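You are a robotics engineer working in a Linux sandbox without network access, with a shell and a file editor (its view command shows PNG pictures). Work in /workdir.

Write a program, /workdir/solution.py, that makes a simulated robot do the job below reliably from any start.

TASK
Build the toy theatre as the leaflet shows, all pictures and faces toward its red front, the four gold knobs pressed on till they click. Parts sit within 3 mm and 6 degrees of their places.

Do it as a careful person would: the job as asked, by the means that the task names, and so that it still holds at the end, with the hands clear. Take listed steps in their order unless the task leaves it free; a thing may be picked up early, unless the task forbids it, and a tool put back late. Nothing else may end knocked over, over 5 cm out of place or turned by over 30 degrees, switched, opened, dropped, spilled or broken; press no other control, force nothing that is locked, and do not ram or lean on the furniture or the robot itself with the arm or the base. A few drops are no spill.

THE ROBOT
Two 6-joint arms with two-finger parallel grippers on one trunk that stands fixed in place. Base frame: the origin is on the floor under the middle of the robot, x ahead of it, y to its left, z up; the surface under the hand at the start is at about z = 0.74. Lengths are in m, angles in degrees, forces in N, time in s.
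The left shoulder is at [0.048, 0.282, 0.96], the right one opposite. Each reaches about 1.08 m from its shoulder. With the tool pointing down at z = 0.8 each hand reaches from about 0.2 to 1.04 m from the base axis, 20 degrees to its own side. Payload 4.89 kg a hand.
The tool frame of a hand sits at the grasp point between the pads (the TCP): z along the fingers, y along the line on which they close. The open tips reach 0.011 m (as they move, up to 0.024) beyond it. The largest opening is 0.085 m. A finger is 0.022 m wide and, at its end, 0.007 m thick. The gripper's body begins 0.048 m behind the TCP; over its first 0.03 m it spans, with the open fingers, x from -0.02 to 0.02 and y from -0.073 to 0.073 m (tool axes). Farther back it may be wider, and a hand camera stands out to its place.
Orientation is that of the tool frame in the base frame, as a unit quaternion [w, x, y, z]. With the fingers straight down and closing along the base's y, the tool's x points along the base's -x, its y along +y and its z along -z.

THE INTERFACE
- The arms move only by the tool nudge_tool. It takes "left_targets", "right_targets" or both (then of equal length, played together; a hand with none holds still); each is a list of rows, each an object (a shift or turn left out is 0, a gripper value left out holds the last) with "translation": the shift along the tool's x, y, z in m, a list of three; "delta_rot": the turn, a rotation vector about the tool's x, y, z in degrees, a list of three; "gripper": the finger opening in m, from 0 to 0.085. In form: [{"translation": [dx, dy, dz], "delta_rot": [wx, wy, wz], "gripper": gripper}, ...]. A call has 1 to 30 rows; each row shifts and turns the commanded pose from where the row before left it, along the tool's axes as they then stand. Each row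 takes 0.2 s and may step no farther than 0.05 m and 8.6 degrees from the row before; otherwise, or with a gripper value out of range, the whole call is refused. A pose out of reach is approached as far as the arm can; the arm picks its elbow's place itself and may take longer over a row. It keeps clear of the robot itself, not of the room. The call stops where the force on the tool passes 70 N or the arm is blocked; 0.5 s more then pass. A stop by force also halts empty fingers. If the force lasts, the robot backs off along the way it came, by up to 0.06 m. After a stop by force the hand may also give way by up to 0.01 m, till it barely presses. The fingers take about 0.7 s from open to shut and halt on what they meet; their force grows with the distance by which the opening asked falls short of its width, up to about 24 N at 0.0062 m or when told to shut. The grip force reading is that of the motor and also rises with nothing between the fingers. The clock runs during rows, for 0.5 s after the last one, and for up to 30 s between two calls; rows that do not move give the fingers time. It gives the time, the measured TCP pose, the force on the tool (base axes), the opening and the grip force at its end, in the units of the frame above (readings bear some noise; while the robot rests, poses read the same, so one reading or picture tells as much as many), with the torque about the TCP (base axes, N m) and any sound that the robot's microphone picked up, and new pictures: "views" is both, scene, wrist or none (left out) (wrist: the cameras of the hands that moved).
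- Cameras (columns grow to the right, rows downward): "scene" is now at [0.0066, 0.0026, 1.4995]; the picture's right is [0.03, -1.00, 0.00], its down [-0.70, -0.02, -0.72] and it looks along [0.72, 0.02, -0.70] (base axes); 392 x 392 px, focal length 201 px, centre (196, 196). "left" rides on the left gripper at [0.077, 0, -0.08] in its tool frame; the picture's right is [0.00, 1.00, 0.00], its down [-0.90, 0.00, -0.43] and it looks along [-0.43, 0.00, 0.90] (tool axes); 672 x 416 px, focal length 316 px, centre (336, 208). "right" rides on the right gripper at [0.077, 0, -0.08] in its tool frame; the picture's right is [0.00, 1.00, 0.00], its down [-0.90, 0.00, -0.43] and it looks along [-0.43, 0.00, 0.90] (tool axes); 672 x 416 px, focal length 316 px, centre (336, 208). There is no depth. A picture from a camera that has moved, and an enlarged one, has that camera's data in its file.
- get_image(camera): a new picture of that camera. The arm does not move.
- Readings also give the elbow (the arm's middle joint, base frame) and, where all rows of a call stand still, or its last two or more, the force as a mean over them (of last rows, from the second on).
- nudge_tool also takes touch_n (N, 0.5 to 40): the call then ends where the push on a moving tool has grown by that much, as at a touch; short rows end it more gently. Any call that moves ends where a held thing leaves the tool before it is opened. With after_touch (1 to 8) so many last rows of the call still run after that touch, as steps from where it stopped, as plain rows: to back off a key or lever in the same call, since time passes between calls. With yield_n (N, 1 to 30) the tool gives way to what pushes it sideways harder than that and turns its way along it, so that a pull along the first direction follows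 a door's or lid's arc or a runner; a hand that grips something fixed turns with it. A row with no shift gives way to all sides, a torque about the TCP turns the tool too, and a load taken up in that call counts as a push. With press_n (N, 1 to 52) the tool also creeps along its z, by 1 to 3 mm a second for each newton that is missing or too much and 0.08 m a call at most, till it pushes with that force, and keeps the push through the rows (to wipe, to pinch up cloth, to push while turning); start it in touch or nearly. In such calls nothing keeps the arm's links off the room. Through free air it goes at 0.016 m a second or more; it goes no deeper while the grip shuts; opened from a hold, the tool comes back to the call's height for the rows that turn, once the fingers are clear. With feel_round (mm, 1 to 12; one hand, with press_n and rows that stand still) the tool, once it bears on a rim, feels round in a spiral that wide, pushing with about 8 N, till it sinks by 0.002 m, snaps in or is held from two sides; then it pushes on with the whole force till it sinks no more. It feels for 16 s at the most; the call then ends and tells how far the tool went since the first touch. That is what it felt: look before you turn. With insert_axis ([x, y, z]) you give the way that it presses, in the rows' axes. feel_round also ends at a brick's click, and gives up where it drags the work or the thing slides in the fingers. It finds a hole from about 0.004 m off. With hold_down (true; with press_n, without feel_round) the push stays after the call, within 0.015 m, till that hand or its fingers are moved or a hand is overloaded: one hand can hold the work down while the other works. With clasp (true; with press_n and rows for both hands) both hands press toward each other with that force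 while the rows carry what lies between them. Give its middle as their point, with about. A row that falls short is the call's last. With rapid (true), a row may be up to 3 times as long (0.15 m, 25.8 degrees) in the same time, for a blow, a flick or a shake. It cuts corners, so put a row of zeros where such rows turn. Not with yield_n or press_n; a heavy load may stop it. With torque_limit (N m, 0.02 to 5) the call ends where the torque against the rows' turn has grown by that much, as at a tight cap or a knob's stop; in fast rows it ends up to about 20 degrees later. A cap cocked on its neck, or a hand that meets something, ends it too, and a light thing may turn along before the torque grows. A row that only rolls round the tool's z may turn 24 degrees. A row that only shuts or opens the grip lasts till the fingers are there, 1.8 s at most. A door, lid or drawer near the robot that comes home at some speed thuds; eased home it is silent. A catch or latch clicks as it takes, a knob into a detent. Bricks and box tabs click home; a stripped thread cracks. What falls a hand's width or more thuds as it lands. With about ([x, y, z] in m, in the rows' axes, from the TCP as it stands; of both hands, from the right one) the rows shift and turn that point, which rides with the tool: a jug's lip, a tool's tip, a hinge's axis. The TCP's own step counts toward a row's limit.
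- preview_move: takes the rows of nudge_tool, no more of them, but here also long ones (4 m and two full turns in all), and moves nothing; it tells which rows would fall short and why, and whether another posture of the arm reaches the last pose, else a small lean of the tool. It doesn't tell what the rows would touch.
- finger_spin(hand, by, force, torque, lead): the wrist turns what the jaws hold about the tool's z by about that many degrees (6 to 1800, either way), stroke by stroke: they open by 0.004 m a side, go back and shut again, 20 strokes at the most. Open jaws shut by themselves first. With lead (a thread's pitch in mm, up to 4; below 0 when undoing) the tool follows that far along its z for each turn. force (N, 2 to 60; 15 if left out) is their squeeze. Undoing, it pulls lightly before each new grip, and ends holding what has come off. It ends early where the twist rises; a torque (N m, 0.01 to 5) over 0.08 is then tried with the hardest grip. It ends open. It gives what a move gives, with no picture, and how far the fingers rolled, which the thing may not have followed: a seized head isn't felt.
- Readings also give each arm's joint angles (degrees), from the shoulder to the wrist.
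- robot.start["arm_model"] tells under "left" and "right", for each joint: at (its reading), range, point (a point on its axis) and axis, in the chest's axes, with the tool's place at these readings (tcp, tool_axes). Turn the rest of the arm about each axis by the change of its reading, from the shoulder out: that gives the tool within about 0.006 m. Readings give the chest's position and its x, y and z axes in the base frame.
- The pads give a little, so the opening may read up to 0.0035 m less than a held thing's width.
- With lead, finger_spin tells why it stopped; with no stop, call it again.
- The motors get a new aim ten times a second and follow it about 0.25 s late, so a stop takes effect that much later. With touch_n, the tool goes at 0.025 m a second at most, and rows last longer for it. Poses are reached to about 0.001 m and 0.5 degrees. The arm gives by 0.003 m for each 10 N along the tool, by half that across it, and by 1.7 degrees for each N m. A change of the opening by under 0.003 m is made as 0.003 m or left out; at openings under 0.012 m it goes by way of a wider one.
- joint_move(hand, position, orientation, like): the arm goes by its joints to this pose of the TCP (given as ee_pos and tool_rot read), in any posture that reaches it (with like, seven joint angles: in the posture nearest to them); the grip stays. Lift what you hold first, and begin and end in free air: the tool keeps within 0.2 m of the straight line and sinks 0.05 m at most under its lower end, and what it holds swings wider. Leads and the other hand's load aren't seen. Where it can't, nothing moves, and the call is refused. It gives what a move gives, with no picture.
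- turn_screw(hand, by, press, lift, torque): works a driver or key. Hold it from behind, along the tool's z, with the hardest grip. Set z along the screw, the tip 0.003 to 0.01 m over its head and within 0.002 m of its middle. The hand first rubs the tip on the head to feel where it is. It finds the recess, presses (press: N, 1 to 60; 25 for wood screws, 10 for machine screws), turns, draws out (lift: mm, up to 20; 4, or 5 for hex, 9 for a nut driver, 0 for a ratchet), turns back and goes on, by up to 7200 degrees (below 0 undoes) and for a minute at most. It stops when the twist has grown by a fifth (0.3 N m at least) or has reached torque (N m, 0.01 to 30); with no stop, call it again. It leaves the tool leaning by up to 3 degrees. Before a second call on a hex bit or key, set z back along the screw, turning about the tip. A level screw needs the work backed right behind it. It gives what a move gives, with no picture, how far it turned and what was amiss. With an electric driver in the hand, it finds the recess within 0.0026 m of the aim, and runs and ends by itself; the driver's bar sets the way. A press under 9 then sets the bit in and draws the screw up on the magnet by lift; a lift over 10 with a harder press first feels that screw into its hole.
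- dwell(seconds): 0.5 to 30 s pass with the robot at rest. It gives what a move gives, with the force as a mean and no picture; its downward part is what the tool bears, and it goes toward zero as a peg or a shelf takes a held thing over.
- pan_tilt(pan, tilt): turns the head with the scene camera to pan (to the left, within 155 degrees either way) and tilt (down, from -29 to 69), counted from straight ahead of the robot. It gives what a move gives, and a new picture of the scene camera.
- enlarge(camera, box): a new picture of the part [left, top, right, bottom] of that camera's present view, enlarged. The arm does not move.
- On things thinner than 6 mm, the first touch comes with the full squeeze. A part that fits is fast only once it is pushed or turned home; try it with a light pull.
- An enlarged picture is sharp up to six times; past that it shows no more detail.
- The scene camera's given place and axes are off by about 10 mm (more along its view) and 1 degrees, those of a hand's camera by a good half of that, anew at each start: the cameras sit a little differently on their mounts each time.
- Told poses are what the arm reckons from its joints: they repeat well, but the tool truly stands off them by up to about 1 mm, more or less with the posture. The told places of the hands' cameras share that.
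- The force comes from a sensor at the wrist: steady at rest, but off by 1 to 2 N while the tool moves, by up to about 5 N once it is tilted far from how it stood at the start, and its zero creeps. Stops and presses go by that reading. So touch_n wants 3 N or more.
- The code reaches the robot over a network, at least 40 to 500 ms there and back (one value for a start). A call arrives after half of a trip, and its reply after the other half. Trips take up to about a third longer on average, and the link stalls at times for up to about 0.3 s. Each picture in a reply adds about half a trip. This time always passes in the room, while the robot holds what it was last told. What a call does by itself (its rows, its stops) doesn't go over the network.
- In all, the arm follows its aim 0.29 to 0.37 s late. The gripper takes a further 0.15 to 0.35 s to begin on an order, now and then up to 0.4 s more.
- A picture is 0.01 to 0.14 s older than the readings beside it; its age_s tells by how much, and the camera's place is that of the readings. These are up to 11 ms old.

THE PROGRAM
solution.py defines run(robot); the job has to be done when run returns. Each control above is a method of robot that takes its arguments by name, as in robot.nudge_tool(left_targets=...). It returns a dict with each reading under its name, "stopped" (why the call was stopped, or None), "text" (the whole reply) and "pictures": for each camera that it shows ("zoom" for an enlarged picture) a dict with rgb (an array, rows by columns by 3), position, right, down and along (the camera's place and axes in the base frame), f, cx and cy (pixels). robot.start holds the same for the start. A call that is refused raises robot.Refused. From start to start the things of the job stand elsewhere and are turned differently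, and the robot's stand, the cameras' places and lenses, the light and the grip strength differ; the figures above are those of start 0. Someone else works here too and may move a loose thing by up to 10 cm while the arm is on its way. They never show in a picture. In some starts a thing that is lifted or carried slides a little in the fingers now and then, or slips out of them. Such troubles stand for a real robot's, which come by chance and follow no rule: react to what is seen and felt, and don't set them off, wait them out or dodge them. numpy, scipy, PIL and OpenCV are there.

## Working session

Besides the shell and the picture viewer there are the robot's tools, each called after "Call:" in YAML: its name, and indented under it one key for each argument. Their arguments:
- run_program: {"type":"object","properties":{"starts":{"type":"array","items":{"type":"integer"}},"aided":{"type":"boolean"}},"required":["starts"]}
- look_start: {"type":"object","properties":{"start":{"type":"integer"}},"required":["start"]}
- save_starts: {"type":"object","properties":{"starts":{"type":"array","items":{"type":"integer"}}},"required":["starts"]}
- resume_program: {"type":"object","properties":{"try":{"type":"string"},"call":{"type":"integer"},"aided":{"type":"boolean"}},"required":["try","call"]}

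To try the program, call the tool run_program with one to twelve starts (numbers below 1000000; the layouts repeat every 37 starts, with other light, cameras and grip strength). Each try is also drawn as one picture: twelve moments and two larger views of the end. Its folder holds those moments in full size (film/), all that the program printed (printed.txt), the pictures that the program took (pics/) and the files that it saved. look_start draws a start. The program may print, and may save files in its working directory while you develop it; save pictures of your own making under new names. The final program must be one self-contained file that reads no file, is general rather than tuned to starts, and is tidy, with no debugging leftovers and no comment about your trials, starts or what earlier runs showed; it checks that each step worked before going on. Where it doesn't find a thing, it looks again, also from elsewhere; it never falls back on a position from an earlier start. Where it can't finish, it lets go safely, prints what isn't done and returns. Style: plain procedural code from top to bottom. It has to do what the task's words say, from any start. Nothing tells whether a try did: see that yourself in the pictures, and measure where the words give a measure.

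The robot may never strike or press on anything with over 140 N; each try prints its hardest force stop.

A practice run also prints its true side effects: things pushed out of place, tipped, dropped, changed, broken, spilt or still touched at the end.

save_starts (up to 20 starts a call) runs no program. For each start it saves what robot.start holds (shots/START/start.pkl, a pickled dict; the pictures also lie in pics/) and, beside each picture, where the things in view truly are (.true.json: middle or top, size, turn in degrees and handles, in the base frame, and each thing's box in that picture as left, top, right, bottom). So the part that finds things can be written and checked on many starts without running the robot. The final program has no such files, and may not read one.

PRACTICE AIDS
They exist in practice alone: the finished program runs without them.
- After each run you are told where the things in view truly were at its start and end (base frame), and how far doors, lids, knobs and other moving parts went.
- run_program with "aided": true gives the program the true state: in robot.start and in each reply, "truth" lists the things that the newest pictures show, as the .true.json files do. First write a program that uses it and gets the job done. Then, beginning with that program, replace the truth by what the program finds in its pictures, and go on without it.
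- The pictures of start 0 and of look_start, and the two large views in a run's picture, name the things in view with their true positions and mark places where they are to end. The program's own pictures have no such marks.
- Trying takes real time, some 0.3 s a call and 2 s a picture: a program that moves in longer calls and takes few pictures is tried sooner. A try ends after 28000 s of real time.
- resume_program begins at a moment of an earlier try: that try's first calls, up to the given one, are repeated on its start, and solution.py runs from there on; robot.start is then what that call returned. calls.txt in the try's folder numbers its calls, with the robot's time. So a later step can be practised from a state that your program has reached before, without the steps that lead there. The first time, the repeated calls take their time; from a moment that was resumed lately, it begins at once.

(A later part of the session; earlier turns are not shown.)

```bash
cd /workdir; cat src/c_vision.py
```

```text
# ---------------------------------------------------------------- pictures

HUES = np.repeat([RED, WOOD, GREEN, BLUE, PURPLE, PINK, RED], [8, 24, 58, 34, 26, 23, 7]).astype(np.uint8)
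TONES = np.array([[0.20, 0.20, 0.20], [0.75, -0.75, 0.0], [0.43, 0.43, -0.86]], np.float32)
PROBES = np.array([0, -1.5, 1.5, -4, 4, -9, 9])
DIRECTIONS = 8


def project(view, points):
    local = (points - view["camera"][:3, 3]) @ view["camera"][:3, :3]
    return local[..., :2] / np.maximum(local[..., 2:], 0.01) * view["f"] + view["centre"]


def rays_through(view, pixels):
    rays = np.concatenate([(pixels - view["centre"]) / view["f"], np.ones((len(pixels), 1))], 1)
    return rays / length(rays)[:, None] @ view["camera"][:3, :3].T


def in_frame(view, pixels, border=0):
    return ((pixels >= border) & (pixels <= np.array(view["image"].shape[1::-1]) - 1 - border)).all(-1)


def lookup(field, pixels, *layer):
    rows, columns = field.shape[:2]
    return field[(np.clip(pixels[..., 1] + 0.5, 0, rows - 1).astype(int),
                  np.clip(pixels[..., 0] + 0.5, 0, columns - 1).astype(int), *layer)]


def framing(hand, tool, target, size):
    """The view that a hand's camera would have, enlarged to that size (m) round the target; it has no picture."""
    state = hands[hand]
    view = {**state["view"], "camera": tool @ state["mount"] @ state["true"],
            "grippers": [(gripper(s["opening"]), tool if s is state else s["tool"]) for s in hands.values()]}
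    whole = np.array(view["image"].shape[1::-1])
    share = np.clip(size * view["f"] / length(target - view["camera"][:3, 3]) / whole[1], 1 / 6, 1)
    corner = np.clip(project(view, target) - whole * share / 2, 0, whole * (1 - share))
    return {**view, "f": view["f"] / share, "centre": (view["centre"] - corner) / share,
            "box": [*corner.astype(int).tolist(), *(corner + whole * share).astype(int).tolist()]}


def photo(hand, target=None, size=0.0):
    """A picture of a hand's camera; with a target, enlarged round it."""
    if target is None:
        return view_of(hand, link["robot"].get_image(camera=hand)["pictures"][hand])
    frame = framing(hand, hands[hand]["tool"], target, size)["box"]
    return view_of(hand, link["robot"].enlarge(camera=hand, box=frame)["pictures"]["zoom"])


def told_pose(picture):
    pose = shift(*picture["position"])
    pose[:3, :3] = Rotation.from_matrix(np.array([picture[k] for k in ("right", "down", "along")]).T).as_matrix()
    return pose


def view_of(hand, picture):
    """A picture with its camera, whose place is tied to the tool's so that both share their error."""
    told = told_pose(picture)
    told[:3, 3] = (hands[hand]["tool"] @ hands[hand]["mount"])[:3, 3]
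    return {"hand": hand, "told": told, "camera": told @ hands[hand]["true"], "f": picture["f"],
            "centre": np.array([picture["cx"], picture["cy"]]) - 0.5, "image": np.array(picture["rgb"]),
            "grippers": [(gripper(state["opening"]), state["tool"]) for state in hands.values()]}


def develop(view):
    """Adds colour labels, tones, and the strength of edges by direction to a picture."""
    if "labels" not in view:
        image = cv2.GaussianBlur(view["image"].astype(np.float32), (0, 0), 0.8) * hands[view["hand"]]["white"]
        hue, saturation, value = cv2.split(cv2.cvtColor(image, cv2.COLOR_RGB2HSV))
        view["labels"] = HUES[(hue / 2).astype(int) % 180]
        view["labels"][saturation < 0.27] = GREY
        view["labels"][value < 30] = DARK
        for form, pose in view["grippers"]:
            for corners in (carry(pose, piece["corners"]) for piece in form["solids"]):
                if carry(inverse(view["camera"]), corners)[:, 2].min() > 0.02:
                    cv2.fillConvexPoly(view["labels"], cv2.convexHull(project(view, corners).astype(np.int32)), DARK)
        view["tones"], view["light"] = image @ TONES.T, cv2.blur(value, (9, 9)) + 25
        dx, dy = (cv2.Sobel(view["tones"], -1, i, 1 - i) / view["light"][..., None] / 8 for i in (1, 0))
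        xx, xy, yy = (dx * dx).sum(2), (dx * dy).sum(2), (dy * dy).sum(2)
        layers = []
        for angle in np.arange(DIRECTIONS) * np.pi / DIRECTIONS:
            across = math.cos(2 * angle) * (xx - yy) + math.sin(2 * angle) * 2 * xy - 0.4 * (xx + yy)
            layers.append(cv2.dilate(np.minimum(np.sqrt(np.maximum(across, 0)) / 0.025, 1), np.ones((2, 2))))
        view["edges"] = np.dstack([cv2.GaussianBlur(layer, (0, 0), 1.0) for layer in layers]).astype(np.float16)
    return view


def cast(eye, rays, bodies):
    """Distance, colour and normal of what each ray meets first, and which of the bodies it is (-1: none)."""
    depth = (eye[2] - TABLE) / np.maximum(-rays[:, 2], 1e-3)
    colour, owner = np.full(len(rays), GREY), np.full(len(rays), -1)
    normal = np.tile([0.0, 0.0, 1.0], (len(rays), 1))
    for index, (form, pose) in enumerate(bodies):
        start, ways = (eye - pose[:3, 3]) @ pose[:3, :3], rays @ pose[:3, :3] + 1e-12
        for piece in [form, *form["solids"]]:
            offset = piece["middle"] - start
            near = np.flatnonzero(offset @ offset - (ways @ offset) ** 2 < piece["radius"] ** 2)
            if piece is form and not len(near):
                break
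            if piece is not form and len(near):
                slope = ways[near] @ piece["planes"][:, :3].T
                reach = -(piece["planes"] @ [*start, 1]) / slope
                entry = np.where(slope < 0, reach, -np.inf)
                first, face = entry.max(1), entry.argmax(1)
                hit = (first > 0) & (first < np.minimum(np.where(slope > 0, reach, np.inf).min(1), depth[near]))
                near, face = near[hit], face[hit]
                depth[near], colour[near], owner[near] = first[hit], piece["colours"][face], index
                normal[near] = piece["planes"][face, :3] @ pose[:3, :3].T
    return depth, colour, normal, owner


def bodies_but(view, name):
    return [(shape_of(n), pose_of(n)) for n in things if n != name] + view["grippers"]


def template(view, name, pose, most=260):
    """Points on the thing's edges that this picture should show, and the colours beside them."""
    form, eye, lines = shape_of(name), view["camera"][:3, 3], []
    for piece in form["solids"]:
        facing = piece["planes"] @ [*carry(inverse(pose), eye), 1] > 0
        a, b, f, g = piece["edges"].T
        crease = (piece["planes"][f, :3] * piece["planes"][g, :3]).sum(1) < 0.5
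        lines.append(piece["corners"][np.stack([a, b], 1)[(facing[f] != facing[g]) | (facing[f] & crease)]])
    lines = np.concatenate(lines)
    spans = length(lines[:, 1] - lines[:, 0])
    pitch = 2.0 * length(carry(pose, form["middle"]) - eye) / view["f"]
    along = np.arange(pitch / 2, spans.sum(), pitch)
    line = np.searchsorted(np.cumsum(spans), along)
    way = (lines[line, 1] - lines[line, 0]) / spans[line, None]
    points = lines[line, 1] - way * (np.cumsum(spans)[line] - along)[:, None]
    pixels = project(view, carry(pose, points))
    across = (project(view, carry(pose, points + way * 1e-4)) - pixels)[:, ::-1] * [1, -1]
    across /= length(across)[:, None] + 1e-12
    keep = np.unique((pixels / 2.5).round(), axis=0, return_index=True)[1]
    keep = keep[in_frame(view, pixels[keep], 4)]
    total, keep = len(keep), chance.permutation(keep)[:2 * most]
    points, pixels, across = points[keep], pixels[keep], across[keep]
    probes = pixels[:, None] + across[:, None] * PROBES[:, None]
    bodies = [(form, pose), *bodies_but(view, name)]
    depth, colour, normal, owner = (part.reshape(len(keep), len(PROBES), *part.shape[1:]) for part in
                                    cast(eye, rays_through(view, probes.reshape(-1, 2)), bodies))
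    distance = length(carry(pose, points) - eye)[:, None]
    hidden = ((owner > 0) & (depth < distance - 0.004)) | (owner >= len(bodies) - len(view["grippers"]))
    step = (np.abs(depth[:, 1] - depth[:, 2]) > 0.008) | ((normal[:, 1] * normal[:, 2]).sum(1) < 0.7)
    weight = np.where(colour[:, 1] != colour[:, 2], 1.0, 0.4 * step)
    shown = np.flatnonzero((weight > 0) & (depth[:, 0] > distance[:, 0] - 0.0004) & ~hidden[:, :5].any(1))
    inner = np.where(owner[:, 1] == 0, colour[:, 1], colour[:, 2])[:, None]
    sign = np.where(owner == 0, (colour != DARK) * 1, -1 * (colour != inner)) * ~hidden * (PROBES != 0)
    size, shown = total * len(shown) / max(len(keep), 1), shown[:most]
    return {"view": view, "name": name, "points": points[shown], "across": across[shown], "weight": weight[shown],
            "colour": np.where(owner == 0, colour, inner)[shown], "sign": sign[shown], "size": size}


def likeness(sheets, poses):
    """For each pose, how well edges and colours agree with the pictures, from about 0 to 1."""
    total, sizes = np.zeros(len(poses)), 0.0
    for sheet in sheets:
        if len(sheet["points"]) < 6:
            continue
        view, across, sign = develop(sheet["view"]), sheet["across"], sheet["sign"]
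        pixels = project(view, sheet["points"] @ poses[:, :3, :3].transpose(0, 2, 1) + poses[:, None, :3, 3])
        direction = (np.arctan2(across[:, 1], across[:, 0]) * DIRECTIONS / np.pi).round().astype(int) % DIRECTIONS
        edges = lookup(view["edges"], pixels, direction) @ sheet["weight"] / sheet["weight"].sum()
        point, probe = (index[::3] for index in np.nonzero(sign))
        same = lookup(view["labels"], pixels[:, point] + across[point] * PROBES[probe, None]) == sheet["colour"][point, probe]
        sign = sign[point, probe]
        colours = same @ (sign / np.where(sign > 0, (sign > 0).sum(), (sign < 0).sum() + 10))
        total += math.sqrt(sheet["size"]) * (edges + colours) / 2
        sizes += math.sqrt(sheet["size"])
    return total / max(sizes, 5)


def twisted(twists):
    """Poses from shifts (mm) and rotation vectors (degrees)."""
    poses = np.tile(np.eye(4), (len(twists), 1, 1))
    poses[:, :3, :3] = Rotation.from_rotvec(twists[:, 3:], degrees=True).as_matrix()
    poses[:, :3, 3] = twists[:, :3] / 1000
    return poses


def templates(views, name, pose, others):
    """Templates of a thing at a pose, and of others that move with it, all in its own axes."""
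    sheets = [template(view, name, pose, 120) for view in views]
    for view, rider in itertools.product(views, others):
        relative = inverse(pose_of(name)) @ pose_of(rider)
        sheet = template(view, rider, pose @ relative, 60)
        sheets.append({**sheet, "points": carry(relative, sheet["points"])})
    return sheets


def seek(name, views, pose, spread, pivot=np.eye(4), others=()):
    """The likeliest pose near the given one and its likeness. The spread is about the pivot, in the thing's axes."""
    spread, centre = np.array(spread, float), np.zeros(6)
    width, sheets = spread, []
    for attempt, count in enumerate((900, 300, 200, 150, 150, 100, 100)):
        if attempt in (0, 3):
            sheets = templates(views, name, pose @ pivot @ twisted(centre[None])[0] @ inverse(pivot), others)
        twists = centre + width * chance.normal(size=(count, 6)) * (np.arange(count) > 0)[:, None]
        poses = pose @ pivot @ twisted(twists) @ inverse(pivot)
        scores = likeness(sheets, poses)
        order = np.argsort(0.004 * ((twists / (spread + 1e-9)) ** 2).sum(1) - scores)
        centre, width = twists[order[0]], 0.5 * twists[order[:12]].std(0) + 0.25 * width
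    return poses[order[0]], scores[order[0]]


def matches(view, name, pose, reach):
    """Where the picture shows the thing's edges, looked for within so many pixels."""
    sheet = template(view, name, pose)
    if len(sheet["points"]) < 6:
        return None
    pixels, steps = project(view, carry(pose, sheet["points"])), np.arange(-reach - 1.5, reach + 1.6, 0.5)
    along = sheet["across"][:, None, ::-1] * [1, -1]
    grid = (pixels[:, None] + sheet["across"][:, None] * steps[:, None])
    profile = sum(cv2.remap(develop(view)["tones"], (grid + k * along).astype(np.float32), None, cv2.INTER_LINEAR,
                            borderMode=cv2.BORDER_REPLICATE) for k in (-1.5, 0, 1.5)) / 3
    slope = length(profile[:, 4:] - profile[:, :-4]) / 2 / lookup(view["light"], pixels)[:, None]
    before, here, after, steps = slope[:, :-2], slope[:, 1:-1], slope[:, 2:], steps[3:-3]
    worth = np.minimum(here, 0.06) * ((here >= before) & (here >= after)) * np.exp(-(steps / reach) ** 2)
    best = np.arange(len(worth)), worth.argmax(1)
    offset = steps[best[1]] + 0.25 * ((after - before) / np.maximum(2 * here - before - after, 1e-9))[best].clip(-1, 1)
    weight = sheet["weight"] * np.clip(here[best] / 0.025 - 0.2, 0, 1) * (worth[best] > 0)
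    return {**sheet, "pixels": pixels + sheet["across"] * offset[:, None], "weight": weight}


def unknown(spread, names=(), views=(), pivot=np.eye(4)):
    """A small move, shared by things (about the first one's pivot) or by cameras (each in its own axes)."""
    return {"spread": np.array(spread, float), "names": names, "views": views, "pivot": pivot, "moved": np.zeros(6)}


def solve(found, unknowns, slack, rounds=4):
    """Moves things and cameras so that the edges fit; returns the standard errors of the unknowns."""
    spread = np.concatenate([u["spread"] for u in unknowns])
    scale = spread * np.tile([0.001] * 3 + [math.pi / 180] * 3, len(unknowns))
    for _ in range(rounds):
        normal = np.eye(len(spread))
        pull = -np.concatenate([u["moved"] for u in unknowns]) / (spread + 1e-12)
        for match in filter(None, found):
            view = match["view"]
            points = carry(pose_of(match["name"]), match["points"]) if match["name"] else match["points"]
            miss = ((match["pixels"] - project(view, points)) * match["across"]).sum(1)
            slope = np.stack([((project(view, points + 1e-6 * e) - project(view, points)) * match["across"]).sum(1)
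                              for e in np.eye(3)], 1) * 1e6
            rows = np.zeros((len(miss), len(unknowns), 6))
            for k, u in enumerate(unknowns):
                sign = (match["name"] in u["names"]) - any(view is v for v in u["views"])
                if sign:
                    frame = pose_of(u["names"][0]) @ u["pivot"] if sign > 0 else view["camera"]
                    local = slope @ frame[:3, :3]
                    rows[:, k] = sign * np.hstack([local, np.cross(carry(inverse(frame), points), local)])
            rows = rows.reshape(len(miss), -1) * scale
            weight = match["weight"] / (1 + (miss / slack) ** 2) ** 2 * 0.25
            normal += rows.T * weight @ rows
            pull += rows.T @ (weight * miss)
        for u, step in zip(unknowns, (np.linalg.solve(normal, pull) * spread).reshape(-1, 6)):
            u["moved"] += step
            if u["names"]:
                frame = pose_of(u["names"][0]) @ u["pivot"]
                for name in u["names"]:
                    things[name]["pose"] = frame @ twisted(step[None])[0] @ inverse(frame) @ pose_of(name)
            for view in u["views"]:
                view["camera"] = view["camera"] @ twisted(step[None])[0]
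    return (np.sqrt(np.diag(np.linalg.inv(normal))) * spread).reshape(-1, 6)


def adjust(views, names, unknowns, reaches=(6, 4, 3)):
    for reach in reaches:
        errors = solve([matches(view, name, pose_of(name), reach) for view in views for name in names],
                       unknowns, reach / 2)
    return errors


def seen(name, views):
    return likeness([template(view, name, pose_of(name)) for view in views], pose_of(name)[None])[0]


# ---------------------------------------------------------------- finding things on the table

CELL = 0.003
PLAN = np.stack(np.meshgrid(np.arange(0.2, 1.25, CELL), np.arange(-0.7, 0.7, CELL), indexing="ij"), -1)


def plan_view(views, height, colour, without=None):
    """For each cell of the table at that height: the share of the pictures that show the colour there."""
    points = np.concatenate([PLAN, np.full((*PLAN.shape[:2], 1), height)], -1)
    votes, looks = np.zeros(PLAN.shape[:2], np.float32), np.full(PLAN.shape[:2], 0.05, np.float32)
    for view in views:
        pixels = project(view, points)
        label = lookup(develop(view)["labels"], pixels)
        weight = in_frame(view, pixels) * (label != DARK) * ((view["camera"][2, 3] - height) / length(points - view["camera"][:3, 3])) ** 2
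        votes += weight * (label == colour)
        looks += weight
    return votes / looks


def candidates(name, views, rest, angles, count):
    """Poses at which the thing, resting so, fits the plan view best."""
    form, piece = shape_of(name), shape_of(name)["solids"][0]
    rest = shift(*-carry(rest, piece["middle"])[:2], TABLE - carry(rest, form["corners"])[:, 2].min()) @ rest
    steps = np.arange(-int(piece["radius"] / CELL) - 5, int(piece["radius"] / CELL) + 6) * CELL
    rays = np.stack([*np.meshgrid(steps, steps, indexing="ij"), np.full((len(steps),) * 2, -10.0)], -1).reshape(-1, 3)
    _, colour, _, owner = cast(np.array([0, 0, TABLE + 10]), rays / length(rays)[:, None], [({**form, "solids": [piece]}, rest)])
    inside = (owner == 0).reshape(len(steps), -1).astype(np.float32)
    ring = cv2.dilate(inside, np.ones((9, 9))) - inside
    height = 0.3 * TABLE + 0.7 * carry(rest, piece["corners"])[:, 2].max()
    plan = plan_view(views, height, np.bincount(colour[owner == 0]).argmax())
    kernel, middle = inside / inside.sum() - 0.8 * ring / ring.sum(), (len(steps) - 1) / 2
    fits = np.stack([cv2.filter2D(plan, -1, cv2.warpAffine(
        kernel, cv2.getRotationMatrix2D((middle, middle), float(angle), 1), kernel.shape)) for angle in angles])
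    best, poses = fits.max(0) * on_table(PLAN), []
    for known in set(things) - set(riders(name)):
        blot(best, carry(pose_of(known), shape_of(known)["corners"]), 0)
    for _ in range(count):
        cell = np.unravel_index(best.argmax(), best.shape)
        if best[cell] < 0.1:
            break
        poses.append(shift(*PLAN[cell]) @ turn(z=angles[fits[:, cell[0], cell[1]].argmax()]) @ rest)
        blot(best, carry(poses[-1], form["corners"]), 3)
        best[length(PLAN - PLAN[cell]) < 0.015] = 0
    return poses


def blot(plan, corners, border):
    """Clears the cells of a plan on which a thing with these corners rests."""
    foot = corners[corners[:, 2] < TABLE + 0.0045, :2]
    if len(foot):
        outline = cv2.convexHull(((foot - PLAN[0, 0]) / CELL)[:, ::-1].round().astype(np.int32))
        cv2.fillConvexPoly(plan, outline, 0)
        cv2.polylines(plan, [outline], True, 0, 2 * border + 1)


def on_table(places, margin=0.0):
    across, deep = np.moveaxis((places - link["table"][:2, 3]) @ link["table"][:2, :2], -1, 0)
    return (across < -margin) & (across > margin - 1.12) & (deep > margin) & (deep < 0.7 - margin)


def find_table(views):
    """The table's front right corner, from the two longest straight edges in its plane."""
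    def line_strength(frames, points):
        total, count = 0.0, 20.0
        for view in views:
            pixels = project(develop(view), points @ frames[:, :3, :3].transpose(0, 2, 1) + frames[:, None, :3, 3])
            run = np.gradient(pixels, axis=1)
            direction = (np.arctan2(run[..., 0], -run[..., 1]) * DIRECTIONS / np.pi).round().astype(int) % DIRECTIONS
            shown = in_frame(view, pixels, 3) & (lookup(view["labels"], pixels) != DARK)
            total, count = total + (lookup(view["edges"], pixels, direction) * shown).sum(1), count + shown.sum(1)
        return total / count

    grey = plan_view(views, TABLE, GREY)[:, np.abs(PLAN[0, :, 1]) < 0.45].mean(1)
    front = PLAN[np.argmax(np.convolve(grey, [1] * 10 + [-1] * 10, "same")[:200]), 0, 0]
    frames = np.array([shift(front + x, 0, TABLE) @ turn(z=a - 90) for x in np.arange(-0.03, 0.03, 0.002) for a in range(-12, 13)])
    frame = frames[line_strength(frames, np.outer(np.linspace(-0.5, 0.5, 40), [1, 0, 0])).argmax()]
    frames = np.array([frame @ shift(x) for x in np.arange(0.4, 0.9, 0.002)])
    return frames[line_strength(frames, np.outer(np.linspace(0.02, 0.68, 40), [0, 1, 0])).argmax()]


def best_views(name, views, pose, count):
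    sizes = [template(view, name, pose, 20)["size"] for view in views]
    return [views[k] for k in np.argsort(sizes)[::-1][:count] if sizes[k] > 8]


def overlap(name, pose):
    """How deep a thing at this pose would reach into others."""
    points = carry(pose, np.concatenate([shape_of(name)["cloud"], [shape_of(name)["solids"][0]["middle"]]]))
    return max([-gap(shape_of(n), pose_of(n), points) for n in things if n not in riders(name)], default=0)


def spot(name, views, angles=(0,), flips=(0,), count=4, rest=np.eye(4), spread=(3, 3, 0, 0, 0, 1.5), among=5):
    """Where on the table the pictures show such a thing: poses with their likeness, the best first."""
    found, pivot = [], shift(*shape_of(name)["solids"][0]["middle"]) @ inverse(rest)
    for pose in candidates(name, views, rest, angles, count):
        chosen = best_views(name, views, pose, among)
        found += [seek(name, chosen, pose @ pivot @ turn(z=flip) @ inverse(pivot), spread, pivot) for flip in flips]
    found = sorted((f for f in found if overlap(name, f[0]) < 0.003), key=lambda f: -f[1])
    return [f for k, f in enumerate(found) if all(length(f[0][:2, 3] - g[0][:2, 3]) > 0.012 for g in found[:k])]


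def finger_match(hand, views):
    """Where a camera's pictures show its shut fingers: their mirror line, and the ends of their black backs."""
    views = [view for view in views if view["hand"] == hand]
    bright = np.max([view["image"].mean(2) for view in views], 0).astype(np.float32)
    bright = cv2.GaussianBlur(np.minimum(bright, np.median(bright) * 0.7), (0, 0), 1)
    tool = views[0]["told"] @ inverse(hands[hand]["mount"])
    points = carry(tool, np.array([(0.008, 0, fingertip(0) - back) for back in (0.002, 0.0087, 0.014, 0.026)]))
    top, ends, middle, bottom = project(views[0], points)
    slope, first = cv2.Sobel(bright, -1, 1, 0), round(views[0]["centre"][0]) - 95
    columns, slants = np.meshgrid(first + np.arange(45, 145, 0.1), np.arange(-0.2, 0.2, 0.01))
    mirrors = {row: -np.convolve(*[slope[row, first:first + 190]] * 2) for row in range(round(top[1]), round(bottom[1]))}
    column = columns.flat[sum(np.interp(columns + slants * (row - middle[1]), first + np.arange(len(mirror)) / 2, mirror)
                              for row, mirror in mirrors.items()).argmax()]
    fall = -cv2.Sobel(bright, -1, 0, 1)[:, round(column) + np.array([-28, -26, -24, 24, 26, 28])].sum(1)
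    rows = round(ends[1]) + np.arange(-45, 45)
    rows = rows[fall[rows].argmax()] + np.arange(-2, 3)
    return {"view": views[0], "name": None, "points": points[[2, 1]], "across": np.eye(2), "weight": np.array([20000, 4000]),
            "pixels": np.array([(column, middle[1]), (ends[0], np.average(rows, weights=fall[rows] ** 2))])}


def calibrate(views):
    """Works out how each camera really sits on its hand, from pictures of the stage and of its own fingers."""
    for spread in ((9, 9, 5, 0.5, 0.5, 1.5), (3, 3, 2, 0.3, 0.3, 0.7)):
        stage, found = pose_of("stage"), []
        for view in views:
            if template(view, "stage", stage, 20)["size"] > 100:
                things["stage"]["pose"], score = seek("stage", [view], stage, spread)
                adjust([view], ["stage"], [unknown((6, 6, 6, 1.5, 1.5, 2), ["stage"])])
                if seen("stage", [view]) > 0.55:
                    found.append(matches(view, "stage", pose_of("stage"), 3))
        things["stage"]["pose"] = stage
        for view in views:
            view["camera"] = view["told"] @ hands[view["hand"]]["true"]
        found += [finger_match(hand, views) for hand in hands]
        mounts = [unknown((10, 10, 10, 1, 1, 1), views=[v for v in views if v["hand"] == hand]) for hand in hands]
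        for slack in (100, 5, 1.5):
            solve(found, [unknown((30, 30, 0, 0, 0, 5), ["stage"]), *mounts], slack)
        for hand, mount in zip(hands, mounts):
            hands[hand]["true"] = inverse(mount["views"][0]["told"]) @ mount["views"][0]["camera"]
```

```bash
cd /workdir; cat src/d_survey.py src/e_plan.py
```

```text
# ---------------------------------------------------------------- looking over the table

SEARCHES = {
    "stage": {"angles": range(0, 180, 4), "flips": (0, 180), "spread": (6, 6, 0, 0, 0, 2)},
    "leaflet": {"angles": range(-115, -64, 5), "spread": (8, 8, 0, 0, 0, 4), "count": 6},
    "left rack": {"angles": range(-180, 0, 4), "spread": (5, 5, 0, 0, 0, 2)},
    "right rack": {"angles": range(-180, 0, 4), "spread": (5, 5, 0, 0, 0, 2)},
    **{name: {"angles": range(0, 180, 3), "spread": (10, 3, 0, 0, 0, 1.5)} for name in ("gable", "back bar")},
    **{name: {"spread": (4, 4, 0, 0, 0, 0)} for name in PEGS},
    **{f"knob {k}": {"spread": (3, 3, 0, 0, 0, 0), "count": 8} for k in (1, 2, 3, 4)},
}


def wake(robot):
    link.update(robot=robot, walls=[], heard="", table=shift(0.2, -0.7, TABLE) @ turn(z=-90))
    note(robot.start)
    for hand, state in hands.items():
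        state.update(true=np.eye(4), white=np.ones(3, np.float32), load=None)
        state["mount"] = inverse(state["tool"]) @ told_pose(robot.start["pictures"][hand])
        state["view"] = view_of(hand, robot.start["pictures"][hand])


def overview(wander=0.0):
    """Pictures of the whole table from above; both hands pass high over it side by side."""
    views = []
    for hand in hands:
        park(hand)
        fingers(hand, 0)
    for x, lean in ((0.42, 10), (0.60, 5), (0.78, 0)):
        for hand, state in hands.items():
            aside = wander * chance.uniform(-1, 1, 3)
            travel(hand, shift(x + aside[0], 0.22 * state["side"] + aside[1], 1.10) @ turn(y=lean)
                   @ turn(z=600 * aside[2]) @ DOWN)
            views.append(photo(hand))
    for hand in hands:
        park(hand)
    return views


def balance_white(views):
    for hand, state in hands.items():
        pixels = np.concatenate([v["image"][::4, ::4].reshape(-1, 3) for v in views if v["hand"] == hand]).astype(np.float32)
        grey = pixels[(pixels.min(1) > 50) & (pixels.min(1) > 0.78 * pixels.max(1))]
        state["white"] = 1 / np.median(grey / grey.mean(1, keepdims=True), 0)


def find_standing(name, views):
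    """Enters a thing that stands on the table, if the pictures show it well enough."""
    found = spot(name, views, **SEARCHES[name])
    if not found or found[0][1] < 0.62:
        return False
    if name in things:
        relocate(name, found[0][0])
    else:
        things[name] = {"pose": found[0][0]}
        for part, (x, y) in IN_RACK.get(name, {}).items():
            things[part] = {"pose": pose_of(name) @ mm(x, y, 6), "on": name}
    return True


def shown_colours(views, points, normal, bodies):
    """The colour labels at those of the points that the pictures show, weighted by how squarely they do."""
    votes = np.zeros(DARK + 1)
    for view in views:
        eye, pixels = view["camera"][:3, 3], project(view, points)
        rays = (points - eye) / length(points - eye)[:, None]
        shown = in_frame(view, pixels) & (cast(eye, rays, bodies + view["grippers"])[0] > length(points - eye) - 0.001)
        np.add.at(votes, lookup(develop(view)["labels"], pixels), shown * np.maximum(-rays @ normal - 0.1, 0))
    return votes


def sort_bars(views):
    """Of the loose bars, the gable is the one whose arch shows bare wood; its front is the arch's blue side."""
    loose = [name for name in ("gable", "back bar") if name in things and not things[name].get("seat")]
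    rim = np.array([(x, 0, z) for x, z in arc(88, 42, 10, 35, 145, 24)]) / 1000
    woods = [shown_colours(views, carry(pose_of(name), rim), pose_of(name)[:3, 2], []) for name in loose]
    woods = [votes[WOOD] / (votes[WOOD] + votes[BLUE] + 1) for votes in woods]
    if len(loose) == 2 and woods[1] > woods[0]:
        things["gable"], things["back bar"] = things["back bar"], things["gable"]
    if "gable" in loose:
        pose, bodies = pose_of("gable"), [(shape_of(name), pose_of(name)) for name in things]
        face = np.array([(x, -2, z) for x in range(-60, 61, 6) for z in range(16, 38, 4)]) / 1000
        sides = [pose, pose @ turn(z=180)]
        votes = [shown_colours(views, carry(side, face), -side[:3, 1], bodies) for side in sides]
        things["gable"]["pose"] = sides[np.argmax([2 * v[BLUE] - v[WOOD] for v in votes])]


def survey():
    """Finds the table and all things on it, and calibrates both cameras on the way."""
    views = overview()
    balance_white(views)
    for attempt in range(3):
        found = spot("stage", views, **SEARCHES["stage"], among=1)
        if found and found[0][1] > 0.55:
            break
        views += overview(0.04)
    else:
        raise RuntimeError("the stage was not found")
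    things["stage"] = {"pose": found[0][0]}
    calibrate(views)
    link["table"] = find_table(views)
    things["other work"] = {"pose": link["table"]}
    link["walls"] = [inverse(link["table"])[axis] * -1 + [0, 0, 0, far] for axis, far in ((0, 0.02), (1, 0.72))]
    if not find_standing("leaflet", views):
        things["leaflet"] = {"pose": shift(pose_of("stage")[0, 3] + 0.1, pose_of("stage")[1, 3], TABLE) @ turn(z=-90)}
    for hand, state in hands.items():
        for bearing, slant in ((-30, 35), (60, 15), (-30, 5), (-120, 15)):
            pose = drawn_in(hand, view_from(middle_of("stage"), 0.33, bearing * state["side"], slant))
            if route(hand, pose):
                travel(hand, pose)
                views.append(photo(hand))
        park(hand)
    calibrate(views)
    link["views"] = views
    find_standing("leaflet", views)
    for attempt in range(3):
        missing = [name for name in SEARCHES if name not in things and not find_standing(name, views)]
        if not missing or attempt == 2:
            break
        views = overview(0.04)
    sort_bars(link["views"])
# ---------------------------------------------------------------- where parts go and how they are held

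def seat(kind, x, y, z, depth, on=()):
    return {"kind": kind, "pose": mm(x, y, z), "depth": depth / 1000, "on": on}


FOOT, POST_FOOT = STAGE_TOP - SOCKET, 6
SEATS = {
    **{name: seat(name, x, y, STAGE_TOP, PEG) for name, (x, y) in PEGS.items()},
    **{name: seat("curtain" if "curtain" in name else name, *SLOTS[name][:2], FOOT, SOCKET)
       for name in ("hill", "toadstool", "apple tree", "fir", "left curtain", "right curtain", "backdrop")},
    **{place + " post": seat("post", x, y, POST_FOOT, STAGE_TOP - POST_FOOT) for place, (x, y) in HOLES.items()},
    "back bar": seat("back bar", 0, 65, POST_FOOT + 145, 18, ("back left post", "back right post")),
    "gable": seat("gable", 0, -65, POST_FOOT + 145, 18, ("front left post", "front right post")),
    **{place + " knob": seat("knob", x, y, POST_FOOT + 155, 8, (place + " post",)) for place, (x, y) in HOLES.items()},
}
ROUND = (*PEGS, "post", "knob")
EITHER_WAY = ("back bar",)
LEANS = (0, 12, -12, 18, -18, 24, -24, 30, -30, 36, -36, 45, -45, 55, -55)
ALL_ROUND, BY_FACES, BY_EDGES = range(0, 360, 15), (0, 180), (90, 270)


def grips(spins, width, deep, *points, cost=0.0, most=55):
    """Ways to hold a thing: the width between the pads, how far the tips reach past the grip points, the points."""
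    return [{"spins": spins, "width": width, "deep": deep, "point": point, "cost": cost + 0.08 * (rank > 0), "most": most}
            for rank, point in enumerate(points)]


GRIPS = {
    **{name: grips(ALL_ROUND, 24, 9, (0, 0, 11)) + grips(ALL_ROUND, 20.5, 6, (0, 0, 41), cost=0.5) for name in PEGS},
    "knob": grips(ALL_ROUND, 18, 4, (0, 0, 8)),
    "post": grips(ALL_ROUND, 14, 15, (0, 0, 128), (0, 0, 138)),
    "toadstool": grips(BY_FACES, 4, 13, (0, 0, 42)),
    "hill": grips(BY_FACES, 4, 13, (0, 0, 41), (-35, 0, 39), (35, 0, 39)),
    "fir": grips(BY_FACES, 4, 15, (0, 0, 84)),
    "apple tree": grips(BY_FACES, 4, 15, (0, 0, 92)),
    "curtain": grips(BY_FACES, 4, 15, (0, 0, 117)) + grips(BY_EDGES, 40, 15, (0, 0, 117), cost=0.5),
    "backdrop": grips(BY_FACES, 4, 15, (0, 0, 108), (-30, 0, 108), (30, 0, 108)),
    "back bar": grips(BY_FACES, 22, 5, (0, 0, 6), (-25, 0, 6), (25, 0, 6)),
    "gable": grips(BY_FACES, 4, 15, (0, 0, 35), (-20, 0, 35), (20, 0, 35)),
    "stage": grips(ALL_ROUND, 5, 3, (*PEGS["wizard"], STAGE_TOP + 7), most=12),
}


def sitter(label):
    return next((name for name in things if things[name].get("seat") == label), None)


def seat_pose(label):
    """Where a part belongs: on the stage as it stands, and over the pins that it goes on."""
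    pose = pose_of("stage") @ SEATS[label]["pose"]
    pins = np.array([carry(pose_of(sitter(post)), np.array([0, 0, 0.16])) for post in SEATS[label]["on"] if sitter(post)])
    if len(pins) and len(pins) == len(SEATS[label]["on"]):
        pose[:2, 3] = pins.mean(0)[:2]
    if len(pins) == 2:
        pose[:3, :3] = turn(z=math.degrees(math.atan2(*(pins[1] - pins[0])[1::-1])))[:3, :3]
    return pose


def alike(kind, pose):
    """The poses in which a part does as well as in this one."""
    return [pose @ turn(z=spin) for spin in (ALL_ROUND if kind in ROUND else BY_FACES if kind in EITHER_WAY else (0,))]


def upright(pose):
    return shift(*pose[:3, 3]) @ turn(z=heading(pose))


def in_rack(name):
    return things[name].get("on") in IN_RACK


def pick_pose(name, width):
    """A flat has play in its rack; it is taken leaning toward the robot, which saves reach."""
    return upright(pose_of(name)) @ turn(x=2.2 * (width == 4)) if in_rack(name) and width < 20 else pose_of(name)


def openings(width):
    """To take a thing and to let it go."""
    return (38 if width == 4 else width + 18) / 1000, max(width + 9, 14) / 1000


def spare_reach(hand, tool, rise_by=0.05):
    return min(posture(hand, tool)[0], posture(hand, shift(z=rise_by) @ tool)[0])


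def ease(hand, tool, opening, rise_by, around):
    """How freely the hand can come down to this pose from so far above: 1 at best, below 0 not at all."""
    spare = spare_reach(hand, tool, rise_by)
    if spare < 0.005 or abs(posture(hand, tool)[1]) > 265:
        return -1.0
    near = {**around, "points": around["points"][around["points"][:, 2] > lowest(tool, opening) - 0.001]}
    room = clearance(hand, tool, opening, near, floor=TABLE - 0.02)
    if room > 0.002:
        room = min(room, clearance(hand, shift(z=rise_by) @ tool, opening, around))
    return min(room / 0.014, 1) - 0.3 * max(0, 1 - spare / 0.03) if room > 0.002 else -1.0


def grasps(kind, pose_for, most=55):
    """Tool poses at a thing, with their cost: the closing line level, the tips clear of what it rests on."""
    for grip, lean in itertools.product(GRIPS[kind], LEANS):
        width, pose, tools = grip["width"] / 1000, pose_for(grip["width"]), []
        floor = carry(pose, SHAPES[kind]["corners"])[:, 2].min() + 0.002
        for spin in grip["spins"] if abs(lean) <= min(most, grip["most"]) else ():
            tool = pose @ mm(*grip["point"]) @ turn(z=spin) @ turn(y=lean) @ DOWN
            tool = tool @ shift(z=grip["deep"] / 1000 - fingertip(width))
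            if abs(tool[2, 1]) < 0.1 and tool[2, 2] < -0.5:
                tools.append(shift(z=max(0, floor - lowest(tool, width))) @ tool)
        if tools:
            yield {"tools": tools, "width": grip["width"], "pose": pose,
                   "cost": grip["cost"] + 0.25 * (lean / 45) ** 2 + 0.25 * (tilt(tools[0] @ DOWN) / 45) ** 2}


def rise_over(name, tool):
    return max(top_of(name) + 0.025, TRAVEL_FLOOR) - lowest(tool, 0.02)


def plan_carry(name, goals, along=()):
    """The best hand and grasp to take a thing to one of the goal poses; other things may go along with it."""
    best = {"worth": -0.9}
    here, there = ({hand: obstacles(hand, [name, *left_out], parking(other(hand))) for hand in hands}
                   for left_out in ((), along))
    for grasp in sorted(grasps(kind_of(name), lambda width: pick_pose(name, width)), key=lambda g: g["cost"]):
        wide, narrow = openings(grasp["width"])
        for hand in hands:
            if 1 - grasp["cost"] <= best["worth"]:
                return best
            picks = [(ease(hand, tool, wide, rise_over(name, tool), here[hand])
                      - 0.0003 * abs(posture(hand, tool)[1]), k) for k, tool in enumerate(grasp["tools"])]
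            for worth, k in sorted(picks, reverse=True)[:1 if kind_of(name) in ROUND else 4]:
                hold = inverse(grasp["tools"][k]) @ grasp["pose"]
                for goal in goals if worth > -0.5 else ():
                    tool = goal @ inverse(hold)
                    end = ease(hand, tool, narrow, 0.05, there[hand])
                    total = min(worth, end - 0.0003 * abs(posture(hand, tool)[1])) + 0.1 * (worth + end - 2) - grasp["cost"]
                    if end > -0.5 and total > best["worth"]:
                        best = {"worth": total, "hand": hand, "name": name, "hold": hold, "goal": goal, "width": grasp["width"]}
    return best


def plan_seat(label):
    """The best plan for any free part of the kind that goes there; without one, it names no hand."""
    kind = SEATS[label]["kind"]
    free = [name for name in things if kind_of(name) == kind and not things[name].get("seat")]
    if not free:
        raise RuntimeError(f"the part for the {label} was not found")
    plans = [{"name": name, **plan_carry(name, alike(kind, seat_pose(label)))} for name in free]
    worths = [plan["worth"] for plan in plans]
    if label == "left curtain" and len(free) == 2:
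        worths = [min(worth, plan_carry(name, [seat_pose("right curtain")])["worth"]) + 0.1 * worth
                  for worth, name in zip(worths, free[::-1])]
    return plans[np.argmax(worths)]
```

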